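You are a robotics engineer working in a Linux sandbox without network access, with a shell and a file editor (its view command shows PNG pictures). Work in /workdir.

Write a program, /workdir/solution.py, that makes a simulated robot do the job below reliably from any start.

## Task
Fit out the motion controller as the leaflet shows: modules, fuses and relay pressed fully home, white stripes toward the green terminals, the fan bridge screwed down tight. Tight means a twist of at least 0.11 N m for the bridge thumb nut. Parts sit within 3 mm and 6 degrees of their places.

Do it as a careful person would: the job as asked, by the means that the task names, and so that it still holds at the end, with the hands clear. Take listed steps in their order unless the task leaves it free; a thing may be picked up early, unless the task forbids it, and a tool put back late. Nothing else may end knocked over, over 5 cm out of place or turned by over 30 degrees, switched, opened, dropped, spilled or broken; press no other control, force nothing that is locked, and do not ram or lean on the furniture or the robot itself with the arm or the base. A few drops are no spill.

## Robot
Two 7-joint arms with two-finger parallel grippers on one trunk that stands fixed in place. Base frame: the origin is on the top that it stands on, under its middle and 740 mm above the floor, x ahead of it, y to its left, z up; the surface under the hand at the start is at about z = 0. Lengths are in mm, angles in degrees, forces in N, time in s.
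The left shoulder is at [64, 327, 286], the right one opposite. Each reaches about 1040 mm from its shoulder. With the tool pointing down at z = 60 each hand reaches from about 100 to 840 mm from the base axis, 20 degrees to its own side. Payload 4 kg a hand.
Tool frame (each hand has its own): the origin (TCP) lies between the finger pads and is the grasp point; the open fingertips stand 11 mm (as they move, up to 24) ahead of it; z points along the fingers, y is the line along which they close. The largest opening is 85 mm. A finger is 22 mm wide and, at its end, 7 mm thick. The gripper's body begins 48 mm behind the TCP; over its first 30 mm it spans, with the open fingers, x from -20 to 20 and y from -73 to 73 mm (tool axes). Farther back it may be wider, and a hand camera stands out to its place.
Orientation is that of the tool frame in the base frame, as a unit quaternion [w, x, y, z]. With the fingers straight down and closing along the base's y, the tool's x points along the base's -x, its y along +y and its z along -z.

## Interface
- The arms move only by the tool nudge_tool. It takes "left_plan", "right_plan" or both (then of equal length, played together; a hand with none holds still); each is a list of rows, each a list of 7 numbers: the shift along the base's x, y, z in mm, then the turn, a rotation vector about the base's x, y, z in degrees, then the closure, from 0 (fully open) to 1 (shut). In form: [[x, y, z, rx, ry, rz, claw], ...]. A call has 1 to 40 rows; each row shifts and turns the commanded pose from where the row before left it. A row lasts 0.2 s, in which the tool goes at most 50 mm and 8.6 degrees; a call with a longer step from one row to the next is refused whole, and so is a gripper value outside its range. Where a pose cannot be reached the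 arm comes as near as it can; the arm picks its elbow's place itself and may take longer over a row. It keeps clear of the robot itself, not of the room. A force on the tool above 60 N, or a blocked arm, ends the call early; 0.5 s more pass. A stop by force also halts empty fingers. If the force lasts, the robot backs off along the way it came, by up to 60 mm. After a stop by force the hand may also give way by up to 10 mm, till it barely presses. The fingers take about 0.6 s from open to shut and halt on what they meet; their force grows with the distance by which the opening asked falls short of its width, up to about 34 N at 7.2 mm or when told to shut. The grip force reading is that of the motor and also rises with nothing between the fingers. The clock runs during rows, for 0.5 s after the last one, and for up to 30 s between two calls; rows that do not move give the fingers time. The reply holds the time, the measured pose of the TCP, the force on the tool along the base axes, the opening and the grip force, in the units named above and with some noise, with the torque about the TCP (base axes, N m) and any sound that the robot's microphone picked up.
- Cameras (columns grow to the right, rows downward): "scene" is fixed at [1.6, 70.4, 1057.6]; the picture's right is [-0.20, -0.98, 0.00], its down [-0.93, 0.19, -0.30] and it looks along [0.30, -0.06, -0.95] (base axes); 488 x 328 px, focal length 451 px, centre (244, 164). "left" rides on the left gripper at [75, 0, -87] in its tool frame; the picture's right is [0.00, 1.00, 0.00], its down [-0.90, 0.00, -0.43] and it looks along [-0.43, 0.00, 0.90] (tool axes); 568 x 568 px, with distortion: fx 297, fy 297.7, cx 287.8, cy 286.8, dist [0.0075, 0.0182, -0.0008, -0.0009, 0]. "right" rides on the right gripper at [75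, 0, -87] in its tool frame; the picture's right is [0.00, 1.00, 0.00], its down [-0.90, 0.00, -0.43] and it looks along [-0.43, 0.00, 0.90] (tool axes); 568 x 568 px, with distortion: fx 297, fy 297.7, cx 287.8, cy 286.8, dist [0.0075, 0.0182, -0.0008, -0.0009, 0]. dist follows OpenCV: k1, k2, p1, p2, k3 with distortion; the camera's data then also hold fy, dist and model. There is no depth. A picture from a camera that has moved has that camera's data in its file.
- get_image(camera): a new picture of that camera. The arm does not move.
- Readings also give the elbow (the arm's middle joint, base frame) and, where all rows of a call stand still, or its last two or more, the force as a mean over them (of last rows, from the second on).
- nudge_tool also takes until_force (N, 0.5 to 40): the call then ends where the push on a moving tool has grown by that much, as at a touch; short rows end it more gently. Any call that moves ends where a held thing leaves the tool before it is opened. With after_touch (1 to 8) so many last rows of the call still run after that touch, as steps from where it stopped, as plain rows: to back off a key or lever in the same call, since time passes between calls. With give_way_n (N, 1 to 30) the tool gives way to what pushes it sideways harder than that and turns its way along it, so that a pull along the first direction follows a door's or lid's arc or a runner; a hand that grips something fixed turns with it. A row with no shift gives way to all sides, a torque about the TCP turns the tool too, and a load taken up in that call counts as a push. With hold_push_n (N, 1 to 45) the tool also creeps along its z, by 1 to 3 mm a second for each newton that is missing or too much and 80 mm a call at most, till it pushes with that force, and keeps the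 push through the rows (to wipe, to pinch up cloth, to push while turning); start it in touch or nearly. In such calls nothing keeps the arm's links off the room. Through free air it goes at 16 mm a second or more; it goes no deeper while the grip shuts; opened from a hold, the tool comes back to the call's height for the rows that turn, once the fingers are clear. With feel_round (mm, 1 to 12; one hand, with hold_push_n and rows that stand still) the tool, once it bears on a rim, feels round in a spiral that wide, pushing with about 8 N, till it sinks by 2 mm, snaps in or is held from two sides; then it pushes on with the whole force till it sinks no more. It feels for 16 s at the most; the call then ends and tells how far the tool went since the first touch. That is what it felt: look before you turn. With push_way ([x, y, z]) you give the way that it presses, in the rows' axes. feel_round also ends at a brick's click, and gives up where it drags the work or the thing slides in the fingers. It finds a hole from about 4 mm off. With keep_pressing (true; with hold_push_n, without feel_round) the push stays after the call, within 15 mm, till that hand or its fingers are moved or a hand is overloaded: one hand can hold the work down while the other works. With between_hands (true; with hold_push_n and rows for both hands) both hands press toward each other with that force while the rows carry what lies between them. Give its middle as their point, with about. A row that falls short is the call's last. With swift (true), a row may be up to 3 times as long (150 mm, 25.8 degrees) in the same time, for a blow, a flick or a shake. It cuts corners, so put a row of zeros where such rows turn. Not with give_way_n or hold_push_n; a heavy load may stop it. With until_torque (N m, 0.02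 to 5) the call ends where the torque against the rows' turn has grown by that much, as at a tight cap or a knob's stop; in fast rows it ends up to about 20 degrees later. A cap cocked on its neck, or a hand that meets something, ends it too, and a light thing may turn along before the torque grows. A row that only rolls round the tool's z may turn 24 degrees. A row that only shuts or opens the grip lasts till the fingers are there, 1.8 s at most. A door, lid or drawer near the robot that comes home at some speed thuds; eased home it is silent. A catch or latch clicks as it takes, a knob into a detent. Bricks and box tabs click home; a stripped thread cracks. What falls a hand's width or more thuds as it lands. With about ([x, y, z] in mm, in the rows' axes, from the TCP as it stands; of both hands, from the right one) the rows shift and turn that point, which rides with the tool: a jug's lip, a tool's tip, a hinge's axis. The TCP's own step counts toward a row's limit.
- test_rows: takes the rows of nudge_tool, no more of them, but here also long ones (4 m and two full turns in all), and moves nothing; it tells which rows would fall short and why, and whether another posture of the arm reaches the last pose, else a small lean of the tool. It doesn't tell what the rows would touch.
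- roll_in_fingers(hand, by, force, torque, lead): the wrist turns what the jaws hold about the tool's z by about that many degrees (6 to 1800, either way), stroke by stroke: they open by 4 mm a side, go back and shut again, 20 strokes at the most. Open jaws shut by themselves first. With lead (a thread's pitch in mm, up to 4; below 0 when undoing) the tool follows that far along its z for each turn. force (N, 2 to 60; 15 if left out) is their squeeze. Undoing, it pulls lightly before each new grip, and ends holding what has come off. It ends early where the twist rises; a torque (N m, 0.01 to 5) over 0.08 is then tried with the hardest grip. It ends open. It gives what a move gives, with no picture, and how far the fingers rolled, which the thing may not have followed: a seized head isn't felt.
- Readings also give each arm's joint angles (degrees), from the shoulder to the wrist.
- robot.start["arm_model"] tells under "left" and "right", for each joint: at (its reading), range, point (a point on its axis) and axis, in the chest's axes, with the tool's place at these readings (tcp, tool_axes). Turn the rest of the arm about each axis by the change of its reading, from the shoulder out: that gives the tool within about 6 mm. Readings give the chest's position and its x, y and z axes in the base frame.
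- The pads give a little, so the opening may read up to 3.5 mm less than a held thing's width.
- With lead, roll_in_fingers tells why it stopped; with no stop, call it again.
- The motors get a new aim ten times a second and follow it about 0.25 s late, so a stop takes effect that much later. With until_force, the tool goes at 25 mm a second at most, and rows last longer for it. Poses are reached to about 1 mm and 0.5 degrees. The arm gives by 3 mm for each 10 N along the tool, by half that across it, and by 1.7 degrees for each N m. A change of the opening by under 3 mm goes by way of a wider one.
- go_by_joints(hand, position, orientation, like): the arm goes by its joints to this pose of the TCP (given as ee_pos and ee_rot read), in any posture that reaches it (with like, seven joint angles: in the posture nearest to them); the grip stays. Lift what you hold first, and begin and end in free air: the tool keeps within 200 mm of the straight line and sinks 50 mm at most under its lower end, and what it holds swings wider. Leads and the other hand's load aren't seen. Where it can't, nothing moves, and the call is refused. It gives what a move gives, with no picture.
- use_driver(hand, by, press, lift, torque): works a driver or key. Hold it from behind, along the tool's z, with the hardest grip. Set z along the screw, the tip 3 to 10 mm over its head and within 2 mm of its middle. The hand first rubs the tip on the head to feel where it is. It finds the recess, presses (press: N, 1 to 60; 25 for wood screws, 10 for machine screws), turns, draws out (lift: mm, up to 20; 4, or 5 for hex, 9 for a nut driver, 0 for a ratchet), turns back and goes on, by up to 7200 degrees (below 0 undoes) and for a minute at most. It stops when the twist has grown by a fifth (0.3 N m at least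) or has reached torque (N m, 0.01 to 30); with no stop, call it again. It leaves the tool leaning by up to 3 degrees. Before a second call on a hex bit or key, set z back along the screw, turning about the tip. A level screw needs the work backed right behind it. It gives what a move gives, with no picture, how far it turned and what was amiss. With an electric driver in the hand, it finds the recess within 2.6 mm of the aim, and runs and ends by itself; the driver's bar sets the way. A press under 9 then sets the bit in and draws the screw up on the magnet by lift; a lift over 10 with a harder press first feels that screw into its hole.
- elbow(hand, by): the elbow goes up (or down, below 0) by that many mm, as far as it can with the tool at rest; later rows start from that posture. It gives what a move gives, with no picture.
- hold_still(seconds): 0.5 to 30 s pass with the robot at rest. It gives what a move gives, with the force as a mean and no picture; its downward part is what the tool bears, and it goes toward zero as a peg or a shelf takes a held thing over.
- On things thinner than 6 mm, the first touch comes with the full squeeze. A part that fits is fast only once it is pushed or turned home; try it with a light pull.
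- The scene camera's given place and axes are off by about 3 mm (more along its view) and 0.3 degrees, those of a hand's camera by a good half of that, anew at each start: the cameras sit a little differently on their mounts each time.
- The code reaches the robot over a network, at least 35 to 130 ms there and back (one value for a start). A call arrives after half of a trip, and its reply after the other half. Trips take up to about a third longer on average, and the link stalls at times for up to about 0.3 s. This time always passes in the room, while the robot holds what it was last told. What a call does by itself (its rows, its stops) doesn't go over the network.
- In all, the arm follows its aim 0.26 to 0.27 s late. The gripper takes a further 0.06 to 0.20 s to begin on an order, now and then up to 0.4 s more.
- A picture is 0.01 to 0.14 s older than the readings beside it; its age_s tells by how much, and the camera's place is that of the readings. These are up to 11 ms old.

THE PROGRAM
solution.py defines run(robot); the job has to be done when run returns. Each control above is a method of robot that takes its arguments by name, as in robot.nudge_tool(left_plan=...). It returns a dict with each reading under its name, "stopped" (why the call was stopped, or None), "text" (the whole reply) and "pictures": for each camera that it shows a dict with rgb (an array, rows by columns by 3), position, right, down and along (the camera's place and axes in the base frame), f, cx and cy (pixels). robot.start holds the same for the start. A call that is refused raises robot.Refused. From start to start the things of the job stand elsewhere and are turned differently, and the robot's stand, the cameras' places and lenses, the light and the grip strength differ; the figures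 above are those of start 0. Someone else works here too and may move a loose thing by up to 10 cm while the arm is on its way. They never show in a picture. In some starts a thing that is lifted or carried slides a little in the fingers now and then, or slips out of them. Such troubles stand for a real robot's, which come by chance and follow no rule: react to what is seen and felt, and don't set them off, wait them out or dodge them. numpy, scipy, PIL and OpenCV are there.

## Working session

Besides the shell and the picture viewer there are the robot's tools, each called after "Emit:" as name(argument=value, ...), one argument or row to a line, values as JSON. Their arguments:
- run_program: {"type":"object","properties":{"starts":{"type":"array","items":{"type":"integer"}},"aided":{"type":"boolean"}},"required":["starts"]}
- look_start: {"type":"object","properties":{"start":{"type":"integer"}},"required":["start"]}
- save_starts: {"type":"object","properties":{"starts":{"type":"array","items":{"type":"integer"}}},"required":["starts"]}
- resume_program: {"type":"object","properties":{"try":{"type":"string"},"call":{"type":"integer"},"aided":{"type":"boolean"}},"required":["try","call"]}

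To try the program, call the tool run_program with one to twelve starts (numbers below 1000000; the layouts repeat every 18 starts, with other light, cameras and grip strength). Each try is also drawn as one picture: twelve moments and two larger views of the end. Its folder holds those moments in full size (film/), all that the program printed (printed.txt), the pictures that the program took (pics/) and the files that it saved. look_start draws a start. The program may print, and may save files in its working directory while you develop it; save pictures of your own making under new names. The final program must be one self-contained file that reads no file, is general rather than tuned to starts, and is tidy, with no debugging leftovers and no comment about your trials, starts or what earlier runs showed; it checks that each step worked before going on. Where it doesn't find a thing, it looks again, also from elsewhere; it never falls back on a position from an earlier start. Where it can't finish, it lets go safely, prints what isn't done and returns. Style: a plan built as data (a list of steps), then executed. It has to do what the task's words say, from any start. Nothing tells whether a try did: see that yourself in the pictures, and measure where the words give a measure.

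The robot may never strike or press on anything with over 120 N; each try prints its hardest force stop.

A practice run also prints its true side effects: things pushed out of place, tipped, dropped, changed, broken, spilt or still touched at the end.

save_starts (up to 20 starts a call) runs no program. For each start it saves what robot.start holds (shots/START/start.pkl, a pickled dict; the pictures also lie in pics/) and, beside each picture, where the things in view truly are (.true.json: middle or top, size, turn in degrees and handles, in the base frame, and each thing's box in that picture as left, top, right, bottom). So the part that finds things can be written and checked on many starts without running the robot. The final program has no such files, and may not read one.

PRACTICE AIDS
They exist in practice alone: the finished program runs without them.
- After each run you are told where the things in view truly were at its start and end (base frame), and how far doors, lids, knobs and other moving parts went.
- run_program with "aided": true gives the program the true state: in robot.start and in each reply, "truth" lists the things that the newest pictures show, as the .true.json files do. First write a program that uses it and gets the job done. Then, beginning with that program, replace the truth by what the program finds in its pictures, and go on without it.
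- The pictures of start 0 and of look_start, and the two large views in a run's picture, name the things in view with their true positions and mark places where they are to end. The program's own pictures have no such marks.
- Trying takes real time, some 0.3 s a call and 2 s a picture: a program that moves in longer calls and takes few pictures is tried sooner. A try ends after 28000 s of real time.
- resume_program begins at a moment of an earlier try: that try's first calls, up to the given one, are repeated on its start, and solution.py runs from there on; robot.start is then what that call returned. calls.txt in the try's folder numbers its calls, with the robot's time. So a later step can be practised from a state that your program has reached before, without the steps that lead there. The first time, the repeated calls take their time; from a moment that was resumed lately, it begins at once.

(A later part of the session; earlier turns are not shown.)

View /workdir/tmp/m.png

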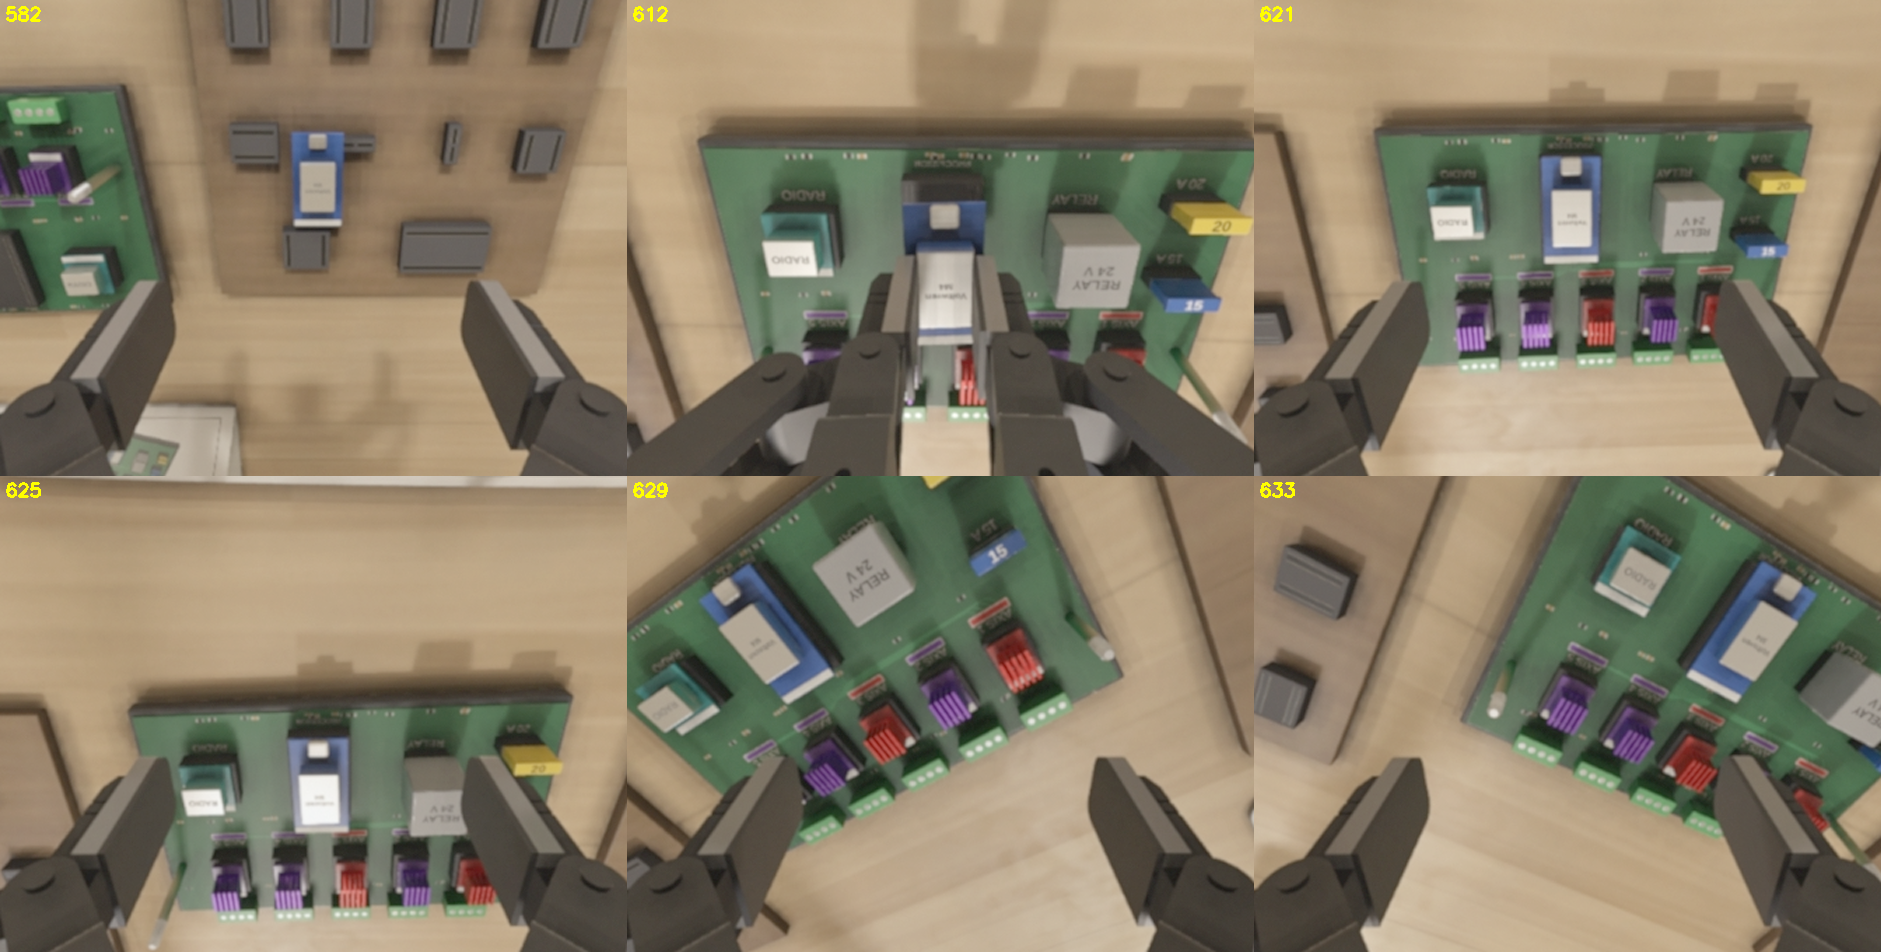

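View /workdir/tmp/m2.png

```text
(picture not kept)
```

```bash
cd /workdir; rm -f tmp/m.png; sed -i 's/np.hypot(t\[0\]-14,t\[1\]+32)<4 and 95<t\[2\]<125/np.hypot(t[0]-14,t[1]+32)<10 and 90<t[2]<130/; s/np.hypot(t\[0\],t\[1\]-28)<5 and t\[2\]<110/np.hypot(t[0],t[1]-28)<10 and t[2]<115/' tmp/boards.py
B="{90:(302,43,-176),91:(375,-155,-111),96:(255,-139,-174),97:(288,0,-90),98:(377,-148,92),99:(369,-184,-180),101:(298,-15,-95),102:(337,-99,-91),104:(338,-150,-90),105:(331,-253,83),106:(230,98,-148),107:(342,-47,-89)}"; python3 tmp/boards.py 037 "$B" 1 26 tmp/m.png; cmp lib.py solution.py && cmp solution.py runs/037_start90/solution.py && echo "solution = the one tried"; cat runs/037_*/printed.txt | grep -v -E "^Fitted|fitted out" | sed 's/.*): //' | sort | uniq -c; grep -c slipped runs/037_*/printed.txt
```

```text
solution = the one tried
      1 it has slid too far in the fingers
      6 it is not seen to be home
      1 it is stuck
      1 it is stuck in its holder, and the other hand can't get at the tray
     14 it slipped out of the fingers
      1 the board is not where it was
      5 the fingers shut to 0 mm, which doesn't fit the part
runs/037_start101/printed.txt:0
runs/037_start102/printed.txt:1
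runs/037_start104/printed.txt:0
runs/037_start105/printed.txt:3
runs/037_start106/printed.txt:2
runs/037_start107/printed.txt:0
runs/037_start90/printed.txt:0
runs/037_start91/printed.txt:2
runs/037_start96/printed.txt:3
runs/037_start97/printed.txt:0
runs/037_start98/printed.txt:0
runs/037_start99/printed.txt:3
```

View /workdir/tmp/m.png

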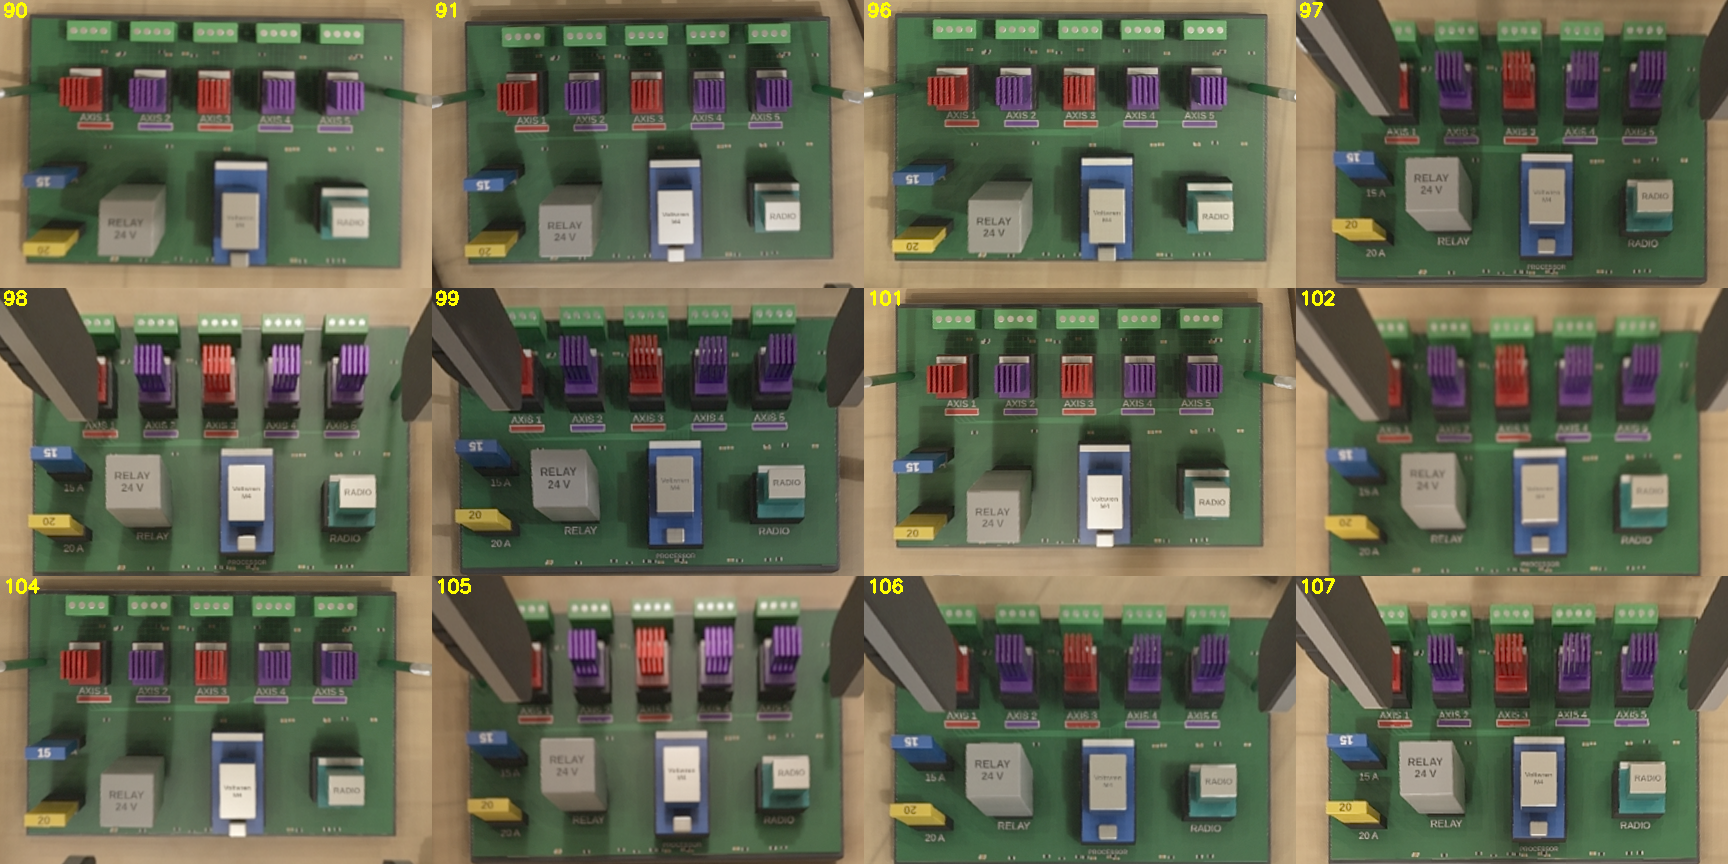

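```bash
cd /workdir; python3 -c "print([n%18 for n in (180002,360003,540004,720005,900010,18013,36006,54008,72009,90012,108014,126016)])"; sed -n 1,4p solution.py; grep -n "#" solution.py | grep -v "# -----" | sed 's/.*# //' | tr '\n' '|'; echo; grep -n "print(" solution.py
```

```text
[2, 3, 4, 5, 10, 13, 6, 8, 9, 12, 14, 16]
"""Fits out the motion controller: drivers, relay, fuses, modules, spacers, fan bridge and thumb nuts.

Lengths are in mm, angles in degrees, forces in N. Poses are 4 x 4 matrices.
"""
Usual colour beside WOOD, with the spreads of its saturation, hue and brightness (all logarithmic).|middle and size|the one that gives it away|the number of turns about z in which it looks alike|height of the fingertips on it when it is fitted; any grasp will do if there is none|the same at both ends|felt or heard to go home|seen to be home as well|last put down only to get it into the open|since it was last put down as planned|the one that last failed to pull it loose|(hand, tool pose) at the ends of legs that came to nothing|(kind, place)|heights of the hand: for a last look, with a part, and after letting go|the tool's pose in the part's frame|the least and the most that the fingers may read when they hold it|the target is the part's seat|the way on from the target is known|x, y and yaw of the left hand; mirrored for the right one.|yaw and lean of the tool|the part, in the tool frame|more than any part weighs|lean and roll of a hand that keeps a tray down|the part's pose in the tool frame|
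924:def footprint(shape, T, margin):
947:        self.covered &= ~footprint(shape, T, 8)
2334:            print(f"{step}: {trouble}")
2346:            print(f"Survey: {trouble}")
2357:            print(f"Fitted: {left[0]}")
2359:        print("Not done: " + ", ".join(map(str, left)) if left else "The controller is fitted out.")
2361:        print("Not done: nothing is fitted, as the controller was not found.")
```

Emit:
run_program(
  starts=[180002,360003,540004,720005,900010,18013,36006,54008,72009,90012,108014,126016],
)

```text
start 180002: the program ran to its end; ended at 2009 s after 1068 calls; force stops 0; side effects: none; picture: runs/038_start180002/film.png
truly, at the start (base frame, mm): motion controller middle [338.0, -150.0, 29.0], turned -90.0 degrees; brass spacer middle [527.0, -393.0, 15.0], turned -109.0 degrees; fan bridge middle [387.0, -466.0, 18.0], turned 74.0 degrees; red driver module middle [289.0, 203.0, 11.0], turned 111.0 degrees; purple driver module middle [190.0, -232.0, 11.0], turned 124.0 degrees; red driver module middle [462.0, -242.0, 11.0], turned -113.0 degrees; purple driver module middle [245.0, -83.0, 11.0], turned -105.0 degrees; purple driver module middle [320.0, 50.0, 19.0], turned -22.0 degrees; blue fuse middle [434.0, -88.0, 3.0], turned -52.0 degrees; yellow fuse middle [224.0, 2.0, 3.0], turned -162.0 degrees; relay middle [475.0, 118.0, 12.0], turned 96.0 degrees; processor module middle [195.0, 128.0, 10.0], turned -143.0 degrees; radio module middle [227.0, -165.0, 10.0], turned 15.0 degrees; bridge thumb nut middle [205.0, -312.0, 8.0], turned 140.0 degrees; bridge thumb nut middle [284.0, -526.0, 8.0], turned 172.0 degrees; controller leaflet middle [606.0, -144.0, 133.0], turned -88.0 degrees
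truly, at the end (base frame, mm): motion controller middle [338.0, -150.0, 29.0], turned -90.0 degrees; brass spacer middle [366.0, -58.0, 27.0], turned -174.0 degrees; brass spacer middle [366.0, -242.0, 27.0], turned 23.0 degrees; fan bridge middle [366.0, -151.0, 49.0], turned 90.0 degrees; red driver module middle [367.0, -86.0, 25.0], turned -90.0 degrees; purple driver module middle [366.0, -182.0, 25.0], turned -90.0 degrees; blue fuse middle [324.0, -72.0, 24.0], turned -90.0 degrees; yellow fuse middle [292.0, -72.0, 24.0], turned 90.0 degrees; relay middle [306.0, -115.0, 30.0], turned -90.0 degrees; processor module middle [306.0, -164.0, 24.0], turned -90.0 degrees; radio module middle [306.0, -216.0, 24.0], turned -90.0 degrees; bridge thumb nut middle [366.0, -242.0, 54.0], turned -20.0 degrees; bridge thumb nut middle [366.0, -58.0, 54.0], turned 114.0 degrees; wiring chart middle [507.0, 730.0, 133.0], turned -90.0 degrees
Fitted: red driver (axis 1 socket)
Fitted: purple driver (axis 2 socket)
red driver (axis 3 socket): it slipped out of the fingers
Fitted: red driver (axis 3 socket)
Fitted: purple driver (axis 4 socket)
Fitted: purple driver (axis 5 socket)
Fitted: blue fuse (15 A socket)
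Fitted: yellow fuse (20 A socket)
Fitted: relay (relay socket)
Fitted: radio (radio socket)
Fitted: processor (processor socket)
spacer (first stud): it slipped out of the fingers
spacer (first stud): it slipped out of the fingers
Fitted: spacer (first stud)
Fitted: spacer (second stud)
Fitted: fan bridge (both studs)
Fitted: thumb nut (first stud)
Fitted: thumb nut (second stud)
The controller is fitted out.

start 360003: the program ran to its end; ended at 1653 s after 829 calls; force stops 0; side effects: none; picture: runs/038_start360003/film.png
truly, at the start (base frame, mm): motion controller middle [350.0, -154.0, 29.0], turned -94.0 degrees; brass spacer middle [235.0, -46.0, 15.0], turned -125.0 degrees; brass spacer middle [414.0, -305.0, 23.0], turned 110.0 degrees; fan bridge middle [375.0, -502.0, 14.0], turned 90.0 degrees; red driver module middle [218.0, 157.0, 11.0], turned 30.0 degrees; purple driver module middle [197.0, -216.0, 11.0], turned 108.0 degrees; red driver module middle [487.0, 57.0, 11.0], turned 49.0 degrees; purple driver module middle [468.0, -138.0, 11.0], turned 64.0 degrees; purple driver module middle [355.0, 46.0, 19.0], turned -89.0 degrees; blue fuse middle [459.0, -23.0, 3.0], turned 156.0 degrees; yellow fuse middle [282.0, 254.0, 3.0], turned -101.0 degrees; relay middle [398.0, -38.0, 15.0], turned 82.0 degrees; processor module middle [221.0, 65.0, 13.0], turned 142.0 degrees; radio module middle [319.0, 241.0, 10.0], turned -92.0 degrees; bridge thumb nut middle [295.0, -532.0, 8.0], turned 123.0 degrees; bridge thumb nut middle [179.0, -269.0, 8.0], turned -35.0 degrees
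truly, at the end (base frame, mm): motion controller middle [350.0, -154.0, 29.0], turned -93.0 degrees; fan bridge middle [378.0, -155.0, 49.0], turned -93.0 degrees; yellow fuse middle [309.0, -74.0, 24.0], turned -93.0 degrees; relay middle [320.0, -116.0, 29.0], turned -93.0 degrees; processor module middle [318.0, -166.0, 24.0], turned -93.0 degrees; radio module middle [315.0, -218.0, 24.0], turned -93.0 degrees; bridge thumb nut middle [383.0, -64.0, 54.0], turned -129.0 degrees; bridge thumb nut middle [373.0, -248.0, 54.0], turned -179.0 degrees; wiring chart middle [507.0, 730.0, 133.0], turned -90.0 degrees
Fitted: red driver (axis 1 socket)
Fitted: purple driver (axis 2 socket)
Fitted: red driver (axis 3 socket)
Fitted: purple driver (axis 4 socket)
Fitted: purple driver (axis 5 socket)
Fitted: blue fuse (15 A socket)
Fitted: yellow fuse (20 A socket)
Fitted: relay (relay socket)
Fitted: radio (radio socket)
Fitted: processor (processor socket)
Fitted: spacer (first stud)
Fitted: spacer (second stud)
Fitted: fan bridge (both studs)
Fitted: thumb nut (first stud)
Fitted: thumb nut (second stud)
The controller is fitted out.

start 540004: the program ran to its end; ended at 1468 s after 733 calls; force stops 0; side effects: none; picture: runs/038_start540004/film.png
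truly, at the start (base frame, mm): motion controller middle [338.0, -250.0, 29.0], turned -90.0 degrees; brass spacer middle [455.0, -150.0, 15.0], turned 65.0 degrees; brass spacer middle [244.0, -355.0, 15.0], turned 19.0 degrees; fan bridge middle [420.0, -560.0, 19.0], turned -22.0 degrees; red driver module middle [454.0, -8.0, 11.0], turned -133.0 degrees; purple driver module middle [382.0, 117.0, 11.0], turned 137.0 degrees; red driver module middle [234.0, -4.0, 11.0], turned -180.0 degrees; purple driver module middle [478.0, -225.0, 11.0], turned 20.0 degrees; purple driver module middle [392.0, -27.0, 19.0], turned 151.0 degrees; blue fuse middle [424.0, -104.0, 11.0], turned -97.0 degrees; yellow fuse middle [266.0, 124.0, 3.0], turned 100.0 degrees; relay middle [207.0, 102.0, 15.0], turned 43.0 degrees; processor module middle [176.0, 46.0, 10.0], turned 68.0 degrees; radio module middle [213.0, -98.0, 10.0], turned 71.0 degrees; bridge thumb nut middle [312.0, -459.0, 16.0], turned 122.0 degrees; bridge thumb nut middle [438.0, -280.0, 8.0], turned 83.0 degrees
truly, at the end (base frame, mm): motion controller middle [337.0, -250.0, 29.0], turned -90.0 degrees; brass spacer middle [365.0, -343.0, 27.0], turned -161.0 degrees; fan bridge middle [366.0, -251.0, 49.0], turned -90.0 degrees; red driver module middle [366.0, -186.0, 25.0], turned -90.0 degrees; purple driver module middle [365.0, -314.0, 25.0], turned -90.0 degrees; purple driver module middle [365.0, -282.0, 25.0], turned -91.0 degrees; blue fuse middle [324.0, -172.0, 24.0], turned 90.0 degrees; yellow fuse middle [292.0, -172.0, 24.0], turned -90.0 degrees; relay middle [306.0, -214.0, 29.0], turned -90.0 degrees; processor module middle [306.0, -264.0, 24.0], turned -90.0 degrees; radio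 module middle [305.0, -316.0, 24.0], turned -91.0 degrees; bridge thumb nut middle [365.0, -342.0, 54.0], turned 95.0 degrees; bridge thumb nut middle [366.0, -158.0, 54.0], turned 80.0 degrees; fan parts board middle [332.0, -476.0, 10.0], turned -90.0 degrees; wiring chart middle [507.0, 630.0, 133.0], turned -90.0 degrees
Fitted: red driver (axis 1 socket)
Fitted: purple driver (axis 2 socket)
red driver (axis 3 socket): the fingers shut to 0 mm, which doesn't fit the part
Fitted: red driver (axis 3 socket)
Fitted: purple driver (axis 4 socket)
Fitted: purple driver (axis 5 socket)
Fitted: blue fuse (15 A socket)
Fitted: yellow fuse (20 A socket)
Fitted: relay (relay socket)
Fitted: radio (radio socket)
Fitted: processor (processor socket)
Fitted: spacer (first stud)
spacer (second stud): it is not seen to be home
Fitted: spacer (second stud)
Fitted: fan bridge (both studs)
Fitted: thumb nut (first stud)
Fitted: thumb nut (second stud)
The controller is fitted out.

start 720005: the program ran to its end; ended at 1536 s after 752 calls; force stops 0; side effects: none; picture: runs/038_start720005/film.png
truly, at the start (base frame, mm): motion controller middle [288.0, 0.0, 29.0], turned -90.0 degrees; brass spacer middle [392.0, -42.0, 15.0], turned 27.0 degrees; brass spacer middle [428.0, -36.0, 15.0], turned 4.0 degrees; fan bridge middle [263.0, -377.0, 13.0], turned 167.0 degrees; red driver module middle [269.0, 362.0, 11.0], turned 147.0 degrees; purple driver module middle [355.0, 170.0, 19.0], turned 99.0 degrees; red driver module middle [420.0, 160.0, 11.0], turned -128.0 degrees; purple driver module middle [392.0, 70.0, 11.0], turned -41.0 degrees; purple driver module middle [418.0, 225.0, 11.0], turned -64.0 degrees; blue fuse middle [360.0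, 327.0, 11.0], turned 93.0 degrees; yellow fuse middle [129.0, 205.0, 3.0], turned -64.0 degrees; relay middle [184.0, 121.0, 15.0], turned -139.0 degrees; processor module middle [353.0, 229.0, 19.0], turned 68.0 degrees; radio module middle [182.0, -12.0, 10.0], turned -133.0 degrees; bridge thumb nut middle [103.0, -180.0, 8.0], turned 161.0 degrees; bridge thumb nut middle [157.0, 53.0, 8.0], turned -33.0 degrees
truly, at the end (base frame, mm): motion controller middle [287.0, -2.0, 29.0], turned -90.0 degrees; brass spacer middle [315.0, 90.0, 27.0], turned 37.0 degrees; brass spacer middle [315.0, -93.0, 27.0], turned -76.0 degrees; fan bridge middle [316.0, -2.0, 49.0], turned 90.0 degrees; red driver module middle [316.0, -2.0, 25.0], turned -90.0 degrees; purple driver module middle [315.0, -34.0, 25.0], turned -90.0 degrees; red driver module middle [315.0, 62.0, 25.0], turned -91.0 degrees; purple driver module middle [316.0, 30.0, 25.0], turned -90.0 degrees; blue fuse middle [273.0, 76.0, 24.0], turned 90.0 degrees; yellow fuse middle [241.0, 76.0, 24.0], turned 90.0 degrees; relay middle [255.0, 34.0, 30.0], turned -90.0 degrees; processor module middle [255.0, -16.0, 24.0], turned -90.0 degrees; radio module middle [255.0, -68.0, 24.0], turned -90.0 degrees; bridge thumb nut middle [315.0, -94.0, 54.0], turned 138.0 degrees; bridge thumb nut middle [315.0, 90.0, 54.0], turned -151.0 degrees; green plug middle [103.0, 616.0, 7.0], turned -90.0 degrees
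Fitted: red driver (axis 1 socket)
Fitted: purple driver (axis 2 socket)
Fitted: red driver (axis 3 socket)
Fitted: purple driver (axis 4 socket)
Fitted: purple driver (axis 5 socket)
Fitted: blue fuse (15 A socket)
Fitted: yellow fuse (20 A socket)
Fitted: relay (relay socket)
Fitted: radio (radio socket)
Fitted: processor (processor socket)
Fitted: spacer (first stud)
Fitted: spacer (second stud)
Fitted: fan bridge (both studs)
Fitted: thumb nut (first stud)
Fitted: thumb nut (second stud)
The controller is fitted out.

start 900010: the program ran to its end; ended at 2051 s after 1095 calls; force stops 0; side effects: none; picture: runs/038_start900010/film.png
truly, at the start (base frame, mm): motion controller middle [338.0, 0.0, 29.0], turned -90.0 degrees; brass spacer middle [558.0, -233.0, 15.0], turned 98.0 degrees; brass spacer middle [200.0, -288.0, 15.0], turned 63.0 degrees; fan bridge middle [288.0, -348.0, 18.0], turned -85.0 degrees; red driver module middle [306.0, 414.0, 11.0], turned 97.0 degrees; purple driver module middle [216.0, 381.0, 11.0], turned 60.0 degrees; red driver module middle [196.0, 14.0, 11.0], turned -112.0 degrees; purple driver module middle [484.0, 279.0, 11.0], turned 68.0 degrees; purple driver module middle [245.0, -107.0, 11.0], turned -56.0 degrees; blue fuse middle [236.0, 128.0, 3.0], turned 29.0 degrees; yellow fuse middle [364.0, 227.0, 11.0], turned 26.0 degrees; relay middle [469.0, 235.0, 15.0], turned 74.0 degrees; processor module middle [451.0, 109.0, 10.0], turned -126.0 degrees; radio module middle [364.0, 284.0, 18.0], turned 11.0 degrees; bridge thumb nut middle [436.0, -205.0, 16.0], turned -175.0 degrees; bridge thumb nut middle [458.0, -83.0, 8.0], turned -117.0 degrees
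truly, at the end (base frame, mm): motion controller middle [338.0, -1.0, 29.0], turned -90.0 degrees; fan bridge middle [366.0, -1.0, 49.0], turned -90.0 degrees; red driver module middle [366.0, -1.0, 25.0], turned -90.0 degrees; purple driver module middle [365.0, -33.0, 25.0], turned -90.0 degrees; red driver module middle [366.0, 63.0, 25.0], turned -90.0 degrees; purple driver module middle [366.0, -65.0, 25.0], turned -90.0 degrees; purple driver module middle [366.0, 31.0, 25.0], turned -90.0 degrees; blue fuse middle [324.0, 78.0, 24.0], turned -90.0 degrees; yellow fuse middle [292.0, 78.0, 24.0], turned -90.0 degrees; relay middle [306.0, 35.0, 29.0], turned -90.0 degrees; processor module middle [306.0, -15.0, 24.0], turned -90.0 degrees; radio module middle [305.0, -67.0, 24.0], turned -90.0 degrees; bridge thumb nut middle [365.0, -93.0, 54.0], turned 149.0 degrees; green plug middle [153.0, 616.0, 7.0], turned -90.0 degrees
Fitted: red driver (axis 1 socket)
Fitted: purple driver (axis 2 socket)
Fitted: red driver (axis 3 socket)
Fitted: purple driver (axis 4 socket)
Fitted: purple driver (axis 5 socket)
blue fuse (15 A socket): it slipped out of the fingers
blue fuse (15 A socket): the fingers shut to 0 mm, which doesn't fit the part
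blue fuse (15 A socket): the fingers shut to 0 mm, which doesn't fit the part
blue fuse (15 A socket): it slipped out of the fingers
Fitted: blue fuse (15 A socket)
Fitted: yellow fuse (20 A socket)
Fitted: relay (relay socket)
Fitted: radio (radio socket)
Fitted: processor (processor socket)
spacer (first stud): it is not seen to be home
Fitted: spacer (first stud)
Fitted: spacer (second stud)
Fitted: fan bridge (both studs)
Fitted: thumb nut (first stud)
Fitted: thumb nut (second stud)
The controller is fitted out.

start 18013: the program ran to its end; ended at 1570 s after 814 calls; force stops 0; side effects: none; picture: runs/038_start18013/film.png
truly, at the start (base frame, mm): motion controller middle [338.0, 69.0, 29.0], turned -90.0 degrees; brass spacer middle [492.0, -240.0, 15.0], turned -18.0 degrees; brass spacer middle [244.0, -44.0, 15.0], turned -153.0 degrees; fan bridge middle [292.0, -350.0, 17.0], turned -64.0 degrees; red driver module middle [481.0, 299.0, 11.0], turned -97.0 degrees; purple driver module middle [306.0, 310.0, 19.0], turned -85.0 degrees; red driver module middle [268.0, 433.0, 11.0], turned -107.0 degrees; purple driver module middle [447.0, 48.0, 11.0], turned 121.0 degrees; purple driver module middle [219.0, 352.0, 11.0], turned -115.0 degrees; blue fuse middle [419.0, 428.0, 3.0], turned 65.0 degrees; yellow fuse middle [461.0, 398.0, 3.0], turned 152.0 degrees; relay middle [345.0, 444.0, 15.0], turned -136.0 degrees; processor module middle [382.0, 279.0, 18.0], turned -92.0 degrees; radio module middle [477.0, 349.0, 10.0], turned 20.0 degrees; bridge thumb nut middle [224.0, 39.0, 8.0], turned -136.0 degrees; bridge thumb nut middle [236.0, 82.0, 8.0], turned -81.0 degrees
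truly, at the end (base frame, mm): motion controller middle [338.0, 68.0, 29.0], turned -90.0 degrees; brass spacer middle [366.0, -24.0, 27.0], turned -84.0 degrees; brass spacer middle [365.0, 161.0, 27.0], turned -123.0 degrees; fan bridge middle [366.0, 68.0, 49.0], turned 90.0 degrees; purple driver module middle [366.0, 36.0, 25.0], turned -90.0 degrees; blue fuse middle [324.0, 147.0, 24.0], turned 90.0 degrees; yellow fuse middle [292.0, 146.0, 24.0], turned -90.0 degrees; relay middle [305.0, 104.0, 30.0], turned -90.0 degrees; processor module middle [306.0, 54.0, 24.0], turned -90.0 degrees; radio module middle [306.0, 2.0, 24.0], turned -90.0 degrees; bridge thumb nut middle [366.0, 160.0, 54.0], turned 160.0 degrees; bridge thumb nut middle [366.0, -24.0, 54.0], turned -143.0 degrees
Fitted: red driver (axis 1 socket)
purple driver (axis 2 socket): the fingers shut to 0 mm, which doesn't fit the part
Fitted: purple driver (axis 2 socket)
Fitted: red driver (axis 3 socket)
Fitted: purple driver (axis 4 socket)
Fitted: purple driver (axis 5 socket)
Fitted: blue fuse (15 A socket)
Fitted: yellow fuse (20 A socket)
Fitted: relay (relay socket)
Fitted: radio (radio socket)
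Fitted: processor (processor socket)
Fitted: spacer (first stud)
Fitted: spacer (second stud)
Fitted: fan bridge (both studs)
Fitted: thumb nut (first stud)
Fitted: thumb nut (second stud)
The controller is fitted out.

start 36006: the program ran to its end; ended at 2045 s after 1012 calls; force stops 0; side effects: none; picture: runs/038_start36006/film.png
truly, at the start (base frame, mm): motion controller middle [255.0, -138.0, 29.0], turned -174.0 degrees; brass spacer middle [421.0, -260.0, 15.0], turned 106.0 degrees; brass spacer middle [470.0, -188.0, 15.0], turned -128.0 degrees; fan bridge middle [348.0, -415.0, 24.0], turned 0.0 degrees; red driver module middle [218.0, 174.0, 11.0], turned 143.0 degrees; purple driver module middle [465.0, -12.0, 10.0], turned 173.0 degrees; red driver module middle [200.0, -277.0, 11.0], turned -93.0 degrees; purple driver module middle [445.0, -42.0, 11.0], turned -51.0 degrees; purple driver module middle [312.0, -6.0, 19.0], turned -5.0 degrees; blue fuse middle [182.0, 105.0, 3.0], turned 46.0 degrees; yellow fuse middle [384.0, 103.0, 21.0], turned 87.0 degrees; relay middle [364.0, 157.0, 23.0], turned -84.0 degrees; processor module middle [208.0, -6.0, 10.0], turned 108.0 degrees; radio module middle [171.0, 59.0, 10.0], turned -30.0 degrees; bridge thumb nut middle [361.0, -539.0, 8.0], turned -80.0 degrees; bridge thumb nut middle [457.0, -279.0, 8.0], turned -94.0 degrees
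truly, at the end (base frame, mm): motion controller middle [252.0, -136.0, 29.0], turned -176.0 degrees; brass spacer middle [346.0, -157.0, 27.0], turned 133.0 degrees; brass spacer middle [162.0, -169.0, 27.0], turned 178.0 degrees; fan bridge middle [254.0, -164.0, 49.0], turned -176.0 degrees; red driver module middle [318.0, -159.0, 25.0], turned -176.0 degrees; purple driver module middle [190.0, -168.0, 25.0], turned -176.0 degrees; red driver module middle [254.0, -164.0, 25.0], turned -176.0 degrees; purple driver module middle [222.0, -166.0, 25.0], turned -176.0 degrees; purple driver module middle [286.0, -162.0, 25.0], turned -176.0 degrees; blue fuse middle [330.0, -117.0, 24.0], turned 4.0 degrees; yellow fuse middle [327.0, -85.0, 24.0], turned -176.0 degrees; relay middle [286.0, -102.0, 30.0], turned -176.0 degrees; processor module middle [236.0, -105.0, 24.0], turned -176.0 degrees; radio module middle [184.0, -108.0, 24.0], turned -176.0 degrees; bridge thumb nut middle [162.0, -170.0, 54.0], turned -102.0 degrees; bridge thumb nut middle [346.0, -158.0, 54.0], turned -15.0 degrees
Fitted: red driver (axis 1 socket)
Fitted: purple driver (axis 2 socket)
Fitted: red driver (axis 3 socket)
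Fitted: purple driver (axis 4 socket)
Fitted: purple driver (axis 5 socket)
Fitted: blue fuse (15 A socket)
yellow fuse (20 A socket): it is stuck in its holder, and the other hand can't get at the tray
Fitted: yellow fuse (20 A socket)
relay (relay socket): it slipped out of the fingers
Fitted: relay (relay socket)
Fitted: radio (radio socket)
Fitted: processor (processor socket)
spacer (first stud): it is not seen to be home
Fitted: spacer (first stud)
Fitted: spacer (second stud)
Fitted: fan bridge (both studs)
Fitted: thumb nut (first stud)
thumb nut (second stud): it is not seen to be home
thumb nut (second stud): it is stuck
thumb nut (second stud): it is stuck
thumb nut (second stud): it is stuck
Fitted: thumb nut (second stud)
The controller is fitted out.

start 54008: the program ran to its end; ended at 1650 s after 803 calls; force stops 0; side effects: none; picture: runs/038_start54008/film.png
truly, at the start (base frame, mm): motion controller middle [378.0, -146.0, 29.0], turned 92.0 degrees; brass spacer middle [329.0, -520.0, 15.0], turned -126.0 degrees; brass spacer middle [469.0, -376.0, 15.0], turned -134.0 degrees; fan bridge middle [189.0, -385.0, 8.0], turned 96.0 degrees; red driver module middle [197.0, -12.0, 11.0], turned 90.0 degrees; purple driver module middle [231.0, 220.0, 11.0], turned 33.0 degrees; red driver module middle [459.0, 109.0, 8.0], turned 53.0 degrees; purple driver module middle [186.0, 50.0, 11.0], turned 79.0 degrees; purple driver module middle [223.0, -142.0, 11.0], turned 82.0 degrees; blue fuse middle [228.0, 28.0, 3.0], turned 98.0 degrees; yellow fuse middle [209.0, -75.0, 3.0], turned -94.0 degrees; relay middle [194.0, 131.0, 15.0], turned 116.0 degrees; processor module middle [352.0, 51.0, 21.0], turned -90.0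 degrees; radio module middle [463.0, 80.0, 10.0], turned -117.0 degrees; bridge thumb nut middle [291.0, -437.0, 16.0], turned -112.0 degrees; bridge thumb nut middle [380.0, -437.0, 16.0], turned 145.0 degrees
truly, at the end (base frame, mm): motion controller middle [377.0, -147.0, 29.0], turned 92.0 degrees; brass spacer middle [352.0, -240.0, 27.0], turned -67.0 degrees; fan bridge middle [349.0, -147.0, 49.0], turned -88.0 degrees; purple driver module middle [350.0, -179.0, 25.0], turned 91.0 degrees; blue fuse middle [394.0, -224.0, 24.0], turned -88.0 degrees; yellow fuse middle [426.0, -224.0, 24.0], turned -88.0 degrees; relay middle [411.0, -182.0, 29.0], turned 92.0 degrees; processor module middle [409.0, -132.0, 24.0], turned 92.0 degrees; radio module middle [407.0, -80.0, 24.0], turned 92.0 degrees; bridge thumb nut middle [346.0, -56.0, 54.0], turned -167.0 degrees; bridge thumb nut middle [352.0, -239.0, 54.0], turned 93.0 degrees
Fitted: red driver (axis 1 socket)
Fitted: purple driver (axis 2 socket)
Fitted: red driver (axis 3 socket)
Fitted: purple driver (axis 4 socket)
Fitted: purple driver (axis 5 socket)
Fitted: blue fuse (15 A socket)
Fitted: yellow fuse (20 A socket)
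Fitted: relay (relay socket)
Fitted: radio (radio socket)
Fitted: processor (processor socket)
Fitted: spacer (first stud)
Fitted: spacer (second stud)
Fitted: fan bridge (both studs)
Fitted: thumb nut (first stud)
Fitted: thumb nut (second stud)
The controller is fitted out.

start 72009: the program ran to its end; ended at 1964 s after 1030 calls; force stops 0; side effects: none; picture: runs/038_start72009/film.png
truly, at the start (base frame, mm): motion controller middle [370.0, -185.0, 29.0], turned -180.0 degrees; fan bridge middle [353.0, -467.0, 15.0], turned 94.0 degrees; red driver module middle [458.0, 65.0, 11.0], turned 69.0 degrees; purple driver module middle [209.0, -96.0, 11.0], turned -59.0 degrees; red driver module middle [461.0, 1.0, 11.0], turned -62.0 degrees; purple driver module middle [258.0, 258.0, 8.0], turned 110.0 degrees; purple driver module middle [250.0, 148.0, 19.0], turned 153.0 degrees; blue fuse middle [475.0, 165.0, 3.0], turned -9.0 degrees; yellow fuse middle [413.0, -31.0, 3.0], turned -139.0 degrees; relay middle [371.0, 142.0, 24.0], turned 94.0 degrees; processor module middle [198.0, 105.0, 10.0], turned -51.0 degrees; radio module middle [280.0, 223.0, 10.0], turned 91.0 degrees; bridge thumb nut middle [200.0, -367.0, 8.0], turned -52.0 degrees; bridge thumb nut middle [449.0, -437.0, 16.0], turned 95.0 degrees; controller leaflet middle [633.0, -119.0, 133.0], turned -90.0 degrees; fan parts board middle [348.0, -375.0, 10.0], turned -90.0 degrees
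truly, at the end (base frame, mm): motion controller middle [366.0, -186.0, 29.0], turned 180.0 degrees; brass spacer middle [274.0, -213.0, 27.0], turned -177.0 degrees; brass spacer middle [459.0, -215.0, 27.0], turned 21.0 degrees; fan bridge middle [366.0, -213.0, 49.0], turned 180.0 degrees; red driver module middle [366.0, -214.0, 25.0], turned 180.0 degrees; purple driver module middle [398.0, -214.0, 25.0], turned 180.0 degrees; red driver module middle [430.0, -214.0, 25.0], turned 180.0 degrees; purple driver module middle [302.0, -214.0, 25.0], turned 180.0 degrees; purple driver module middle [334.0, -213.0, 25.0], turned 180.0 degrees; blue fuse middle [445.0, -172.0, 24.0], turned 180.0 degrees; yellow fuse middle [445.0, -140.0, 24.0], turned 180.0 degrees; relay middle [403.0, -154.0, 30.0], turned 180.0 degrees; processor module middle [353.0, -153.0, 24.0], turned 180.0 degrees; radio module middle [301.0, -153.0, 24.0], turned 179.0 degrees; bridge thumb nut middle [274.0, -213.0, 54.0], turned 173.0 degrees; bridge thumb nut middle [458.0, -214.0, 54.0], turned 98.0 degrees
red driver (axis 1 socket): it slipped out of the fingers
Fitted: red driver (axis 1 socket)
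Fitted: purple driver (axis 2 socket)
red driver (axis 3 socket): it slipped out of the fingers
Fitted: red driver (axis 3 socket)
Fitted: purple driver (axis 4 socket)
purple driver (axis 5 socket): it slipped out of the fingers
Fitted: purple driver (axis 5 socket)
blue fuse (15 A socket): it slipped out of the fingers
Fitted: blue fuse (15 A socket)
Fitted: yellow fuse (20 A socket)
Fitted: relay (relay socket)
Fitted: radio (radio socket)
Fitted: processor (processor socket)
spacer (first stud): it is not seen to be home
Fitted: spacer (first stud)
Fitted: spacer (second stud)
Fitted: fan bridge (both studs)
Fitted: thumb nut (first stud)
Fitted: thumb nut (second stud)
The controller is fitted out.

start 90012: the program ran to its end; ended at 1806 s after 927 calls; force stops 0; side effects: none; picture: runs/038_start90012/film.png
truly, at the start (base frame, mm): motion controller middle [338.0, -100.0, 29.0], turned -90.0 degrees; brass spacer middle [209.0, -373.0, 15.0], turned 130.0 degrees; brass spacer middle [218.0, -184.0, 15.0], turned -16.0 degrees; fan bridge middle [391.0, -469.0, 13.0], turned 146.0 degrees; red driver module middle [435.0, 11.0, 11.0], turned -148.0 degrees; purple driver module middle [308.0, 285.0, 11.0], turned -9.0 degrees; red driver module middle [193.0, -30.0, 11.0], turned 121.0 degrees; purple driver module middle [435.0, -93.0, 11.0], turned 148.0 degrees; purple driver module middle [212.0, 68.0, 10.0], turned -41.0 degrees; blue fuse middle [376.0, 231.0, 11.0], turned 80.0 degrees; yellow fuse middle [268.0, 257.0, 3.0], turned 117.0 degrees; relay middle [202.0, 142.0, 12.0], turned -165.0 degrees; processor module middle [357.0, 160.0, 18.0], turned 166.0 degrees; radio module middle [289.0, 45.0, 18.0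], turned 164.0 degrees; bridge thumb nut middle [263.0, -421.0, 16.0], turned -1.0 degrees; bridge thumb nut middle [407.0, -317.0, 16.0], turned -153.0 degrees
truly, at the end (base frame, mm): motion controller middle [338.0, -101.0, 29.0], turned -90.0 degrees; brass spacer middle [366.0, -193.0, 27.0], turned 37.0 degrees; fan bridge middle [366.0, -101.0, 49.0], turned 90.0 degrees; red driver module middle [367.0, -37.0, 25.0], turned -90.0 degrees; purple driver module middle [366.0, -133.0, 25.0], turned -90.0 degrees; purple driver module middle [366.0, -165.0, 25.0], turned -90.0 degrees; blue fuse middle [325.0, -23.0, 24.0], turned 90.0 degrees; yellow fuse middle [293.0, -23.0, 24.0], turned 90.0 degrees; relay middle [307.0, -65.0, 30.0], turned -91.0 degrees; processor module middle [307.0, -115.0, 24.0], turned -91.0 degrees; radio module middle [306.0, -167.0, 24.0], turned -91.0 degrees; bridge thumb nut middle [366.0, -193.0, 54.0], turned 40.0 degrees; bridge thumb nut middle [367.0, -9.0, 54.0], turned 165.0 degrees; green plug middle [153.0, 516.0, 7.0], turned -90.0 degrees
Fitted: red driver (axis 1 socket)
Fitted: purple driver (axis 2 socket)
Fitted: red driver (axis 3 socket)
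Fitted: purple driver (axis 4 socket)
Fitted: purple driver (axis 5 socket)
Fitted: blue fuse (15 A socket)
Fitted: yellow fuse (20 A socket)
Fitted: relay (relay socket)
Fitted: radio (radio socket)
Fitted: processor (processor socket)
Fitted: spacer (first stud)
Fitted: spacer (second stud)
Fitted: fan bridge (both studs)
Fitted: thumb nut (first stud)
thumb nut (second stud): the fingers met something
Fitted: thumb nut (second stud)
The controller is fitted out.

start 108014: the program ran to its end; ended at 1735 s after 882 calls; force stops 0; side effects: none; picture: runs/038_start108014/film.png
truly, at the start (base frame, mm): motion controller middle [338.0, -150.0, 29.0], turned -90.0 degrees; brass spacer middle [472.0, -512.0, 15.0], turned -53.0 degrees; fan bridge middle [242.0, -459.0, 13.0], turned 139.0 degrees; red driver module middle [249.0, 102.0, 19.0], turned -167.0 degrees; purple driver module middle [248.0, 222.0, 11.0], turned -115.0 degrees; red driver module middle [178.0, 160.0, 11.0], turned -93.0 degrees; purple driver module middle [350.0, 44.0, 19.0], turned 25.0 degrees; purple driver module middle [469.0, -185.0, 11.0], turned -38.0 degrees; blue fuse middle [196.0, -45.0, 3.0], turned -87.0 degrees; yellow fuse middle [406.0, 230.0, 3.0], turned 6.0 degrees; relay middle [309.0, -26.0, 12.0], turned -7.0 degrees; processor module middle [449.0, 136.0, 13.0], turned 13.0 degrees; radio module middle [407.0, -9.0, 18.0], turned 27.0 degrees; bridge thumb nut middle [214.0, -173.0, 8.0], turned -44.0 degrees; bridge thumb nut middle [475.0, -66.0, 8.0], turned -85.0 degrees; controller leaflet middle [619.0, -160.0, 133.0], turned -95.0 degrees
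truly, at the end (base frame, mm): motion controller middle [339.0, -150.0, 29.0], turned -90.0 degrees; brass spacer middle [368.0, -59.0, 27.0], turned -92.0 degrees; brass spacer middle [367.0, -242.0, 27.0], turned 8.0 degrees; fan bridge middle [367.0, -150.0, 49.0], turned -90.0 degrees; red driver module middle [368.0, -86.0, 25.0], turned -90.0 degrees; purple driver module middle [367.0, -214.0, 25.0], turned -90.0 degrees; purple driver module middle [368.0, -182.0, 25.0], turned -90.0 degrees; purple driver module middle [368.0, -118.0, 25.0], turned -90.0 degrees; blue fuse middle [326.0, -72.0, 24.0], turned -90.0 degrees; yellow fuse middle [294.0, -72.0, 24.0], turned -90.0 degrees; relay middle [308.0, -114.0, 29.0], turned -90.0 degrees; processor module middle [308.0, -164.0, 24.0], turned -90.0 degrees; radio module middle [307.0, -216.0, 24.0], turned -90.0 degrees; bridge thumb nut middle [367.0, -242.0, 54.0], turned -29.0 degrees; bridge thumb nut middle [368.0, -58.0, 54.0], turned 160.0 degrees; green plug middle [153.0, 466.0, 7.0], turned -90.0 degrees
Fitted: red driver (axis 1 socket)
Fitted: purple driver (axis 2 socket)
Fitted: red driver (axis 3 socket)
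Fitted: purple driver (axis 4 socket)
Fitted: purple driver (axis 5 socket)
Fitted: blue fuse (15 A socket)
Fitted: yellow fuse (20 A socket)
Fitted: relay (relay socket)
Fitted: radio (radio socket)
Fitted: processor (processor socket)
Fitted: spacer (first stud)
spacer (second stud): it slipped out of the fingers
spacer (second stud): it slipped out of the fingers
Fitted: spacer (second stud)
Fitted: fan bridge (both studs)
Fitted: thumb nut (first stud)
Fitted: thumb nut (second stud)
The controller is fitted out.

start 126016: the program ran to its end; ended at 1754 s after 874 calls; force stops 0; side effects: none; picture: runs/038_start126016/film.png
truly, at the start (base frame, mm): motion controller middle [230.0, 97.0, 29.0], turned -148.0 degrees; brass spacer middle [391.0, -117.0, 23.0], turned -33.0 degrees; brass spacer middle [378.0, -6.0, 15.0], turned -99.0 degrees; fan bridge middle [328.0, -250.0, 8.0], turned -5.0 degrees; red driver module middle [266.0, 460.0, 11.0], turned 123.0 degrees; purple driver module middle [250.0, 401.0, 19.0], turned -5.0 degrees; red driver module middle [422.0, 152.0, 11.0], turned 120.0 degrees; purple driver module middle [353.0, 424.0, 19.0], turned 79.0 degrees; purple driver module middle [337.0, 499.0, 11.0], turned -93.0 degrees; blue fuse middle [377.0, 74.0, 3.0], turned 77.0 degrees; yellow fuse middle [300.0, 486.0, 3.0], turned 79.0 degrees; relay middle [150.0, 405.0, 12.0], turned -7.0 degrees; processor module middle [408.0, 256.0, 10.0], turned -80.0 degrees; radio module middle [412.0, 388.0, 10.0], turned -41.0 degrees; bridge thumb nut middle [153.0, -173.0, 8.0], turned -84.0 degrees; bridge thumb nut middle [106.0, -86.0, 8.0], turned -11.0 degrees
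truly, at the end (base frame, mm): motion controller middle [229.0, 97.0, 29.0], turned -149.0 degrees; brass spacer middle [166.0, 25.0, 27.0], turned -130.0 degrees; brass spacer middle [323.0, 121.0, 27.0], turned -23.0 degrees; fan bridge middle [244.0, 73.0, 49.0], turned 32.0 degrees; purple driver module middle [190.0, 40.0, 25.0], turned -148.0 degrees; red driver module middle [299.0, 106.0, 25.0], turned -149.0 degrees; purple driver module middle [271.0, 90.0, 25.0], turned -148.0 degrees; purple driver module middle [217.0, 56.0, 25.0], turned -148.0 degrees; blue fuse middle [289.0, 150.0, 24.0], turned -149.0 degrees; relay middle [244.0, 143.0, 29.0], turned -149.0 degrees; processor module middle [201.0, 117.0, 24.0], turned -149.0 degrees; radio module middle [156.0, 90.0, 24.0], turned -149.0 degrees; bridge thumb nut middle [166.0, 25.0, 54.0], turned -150.0 degrees; bridge thumb nut middle [322.0, 121.0, 54.0], turned 26.0 degrees
Fitted: red driver (axis 1 socket)
Fitted: purple driver (axis 2 socket)
Fitted: red driver (axis 3 socket)
Fitted: purple driver (axis 4 socket)
Fitted: purple driver (axis 5 socket)
Fitted: blue fuse (15 A socket)
Fitted: yellow fuse (20 A socket)
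Fitted: relay (relay socket)
Fitted: radio (radio socket)
Fitted: processor (processor socket)
spacer (first stud): it is not seen to be home
Fitted: spacer (first stud)
Fitted: spacer (second stud)
Fitted: fan bridge (both studs)
Fitted: thumb nut (first stud)
Fitted: thumb nut (second stud)
The controller is fitted out.
```

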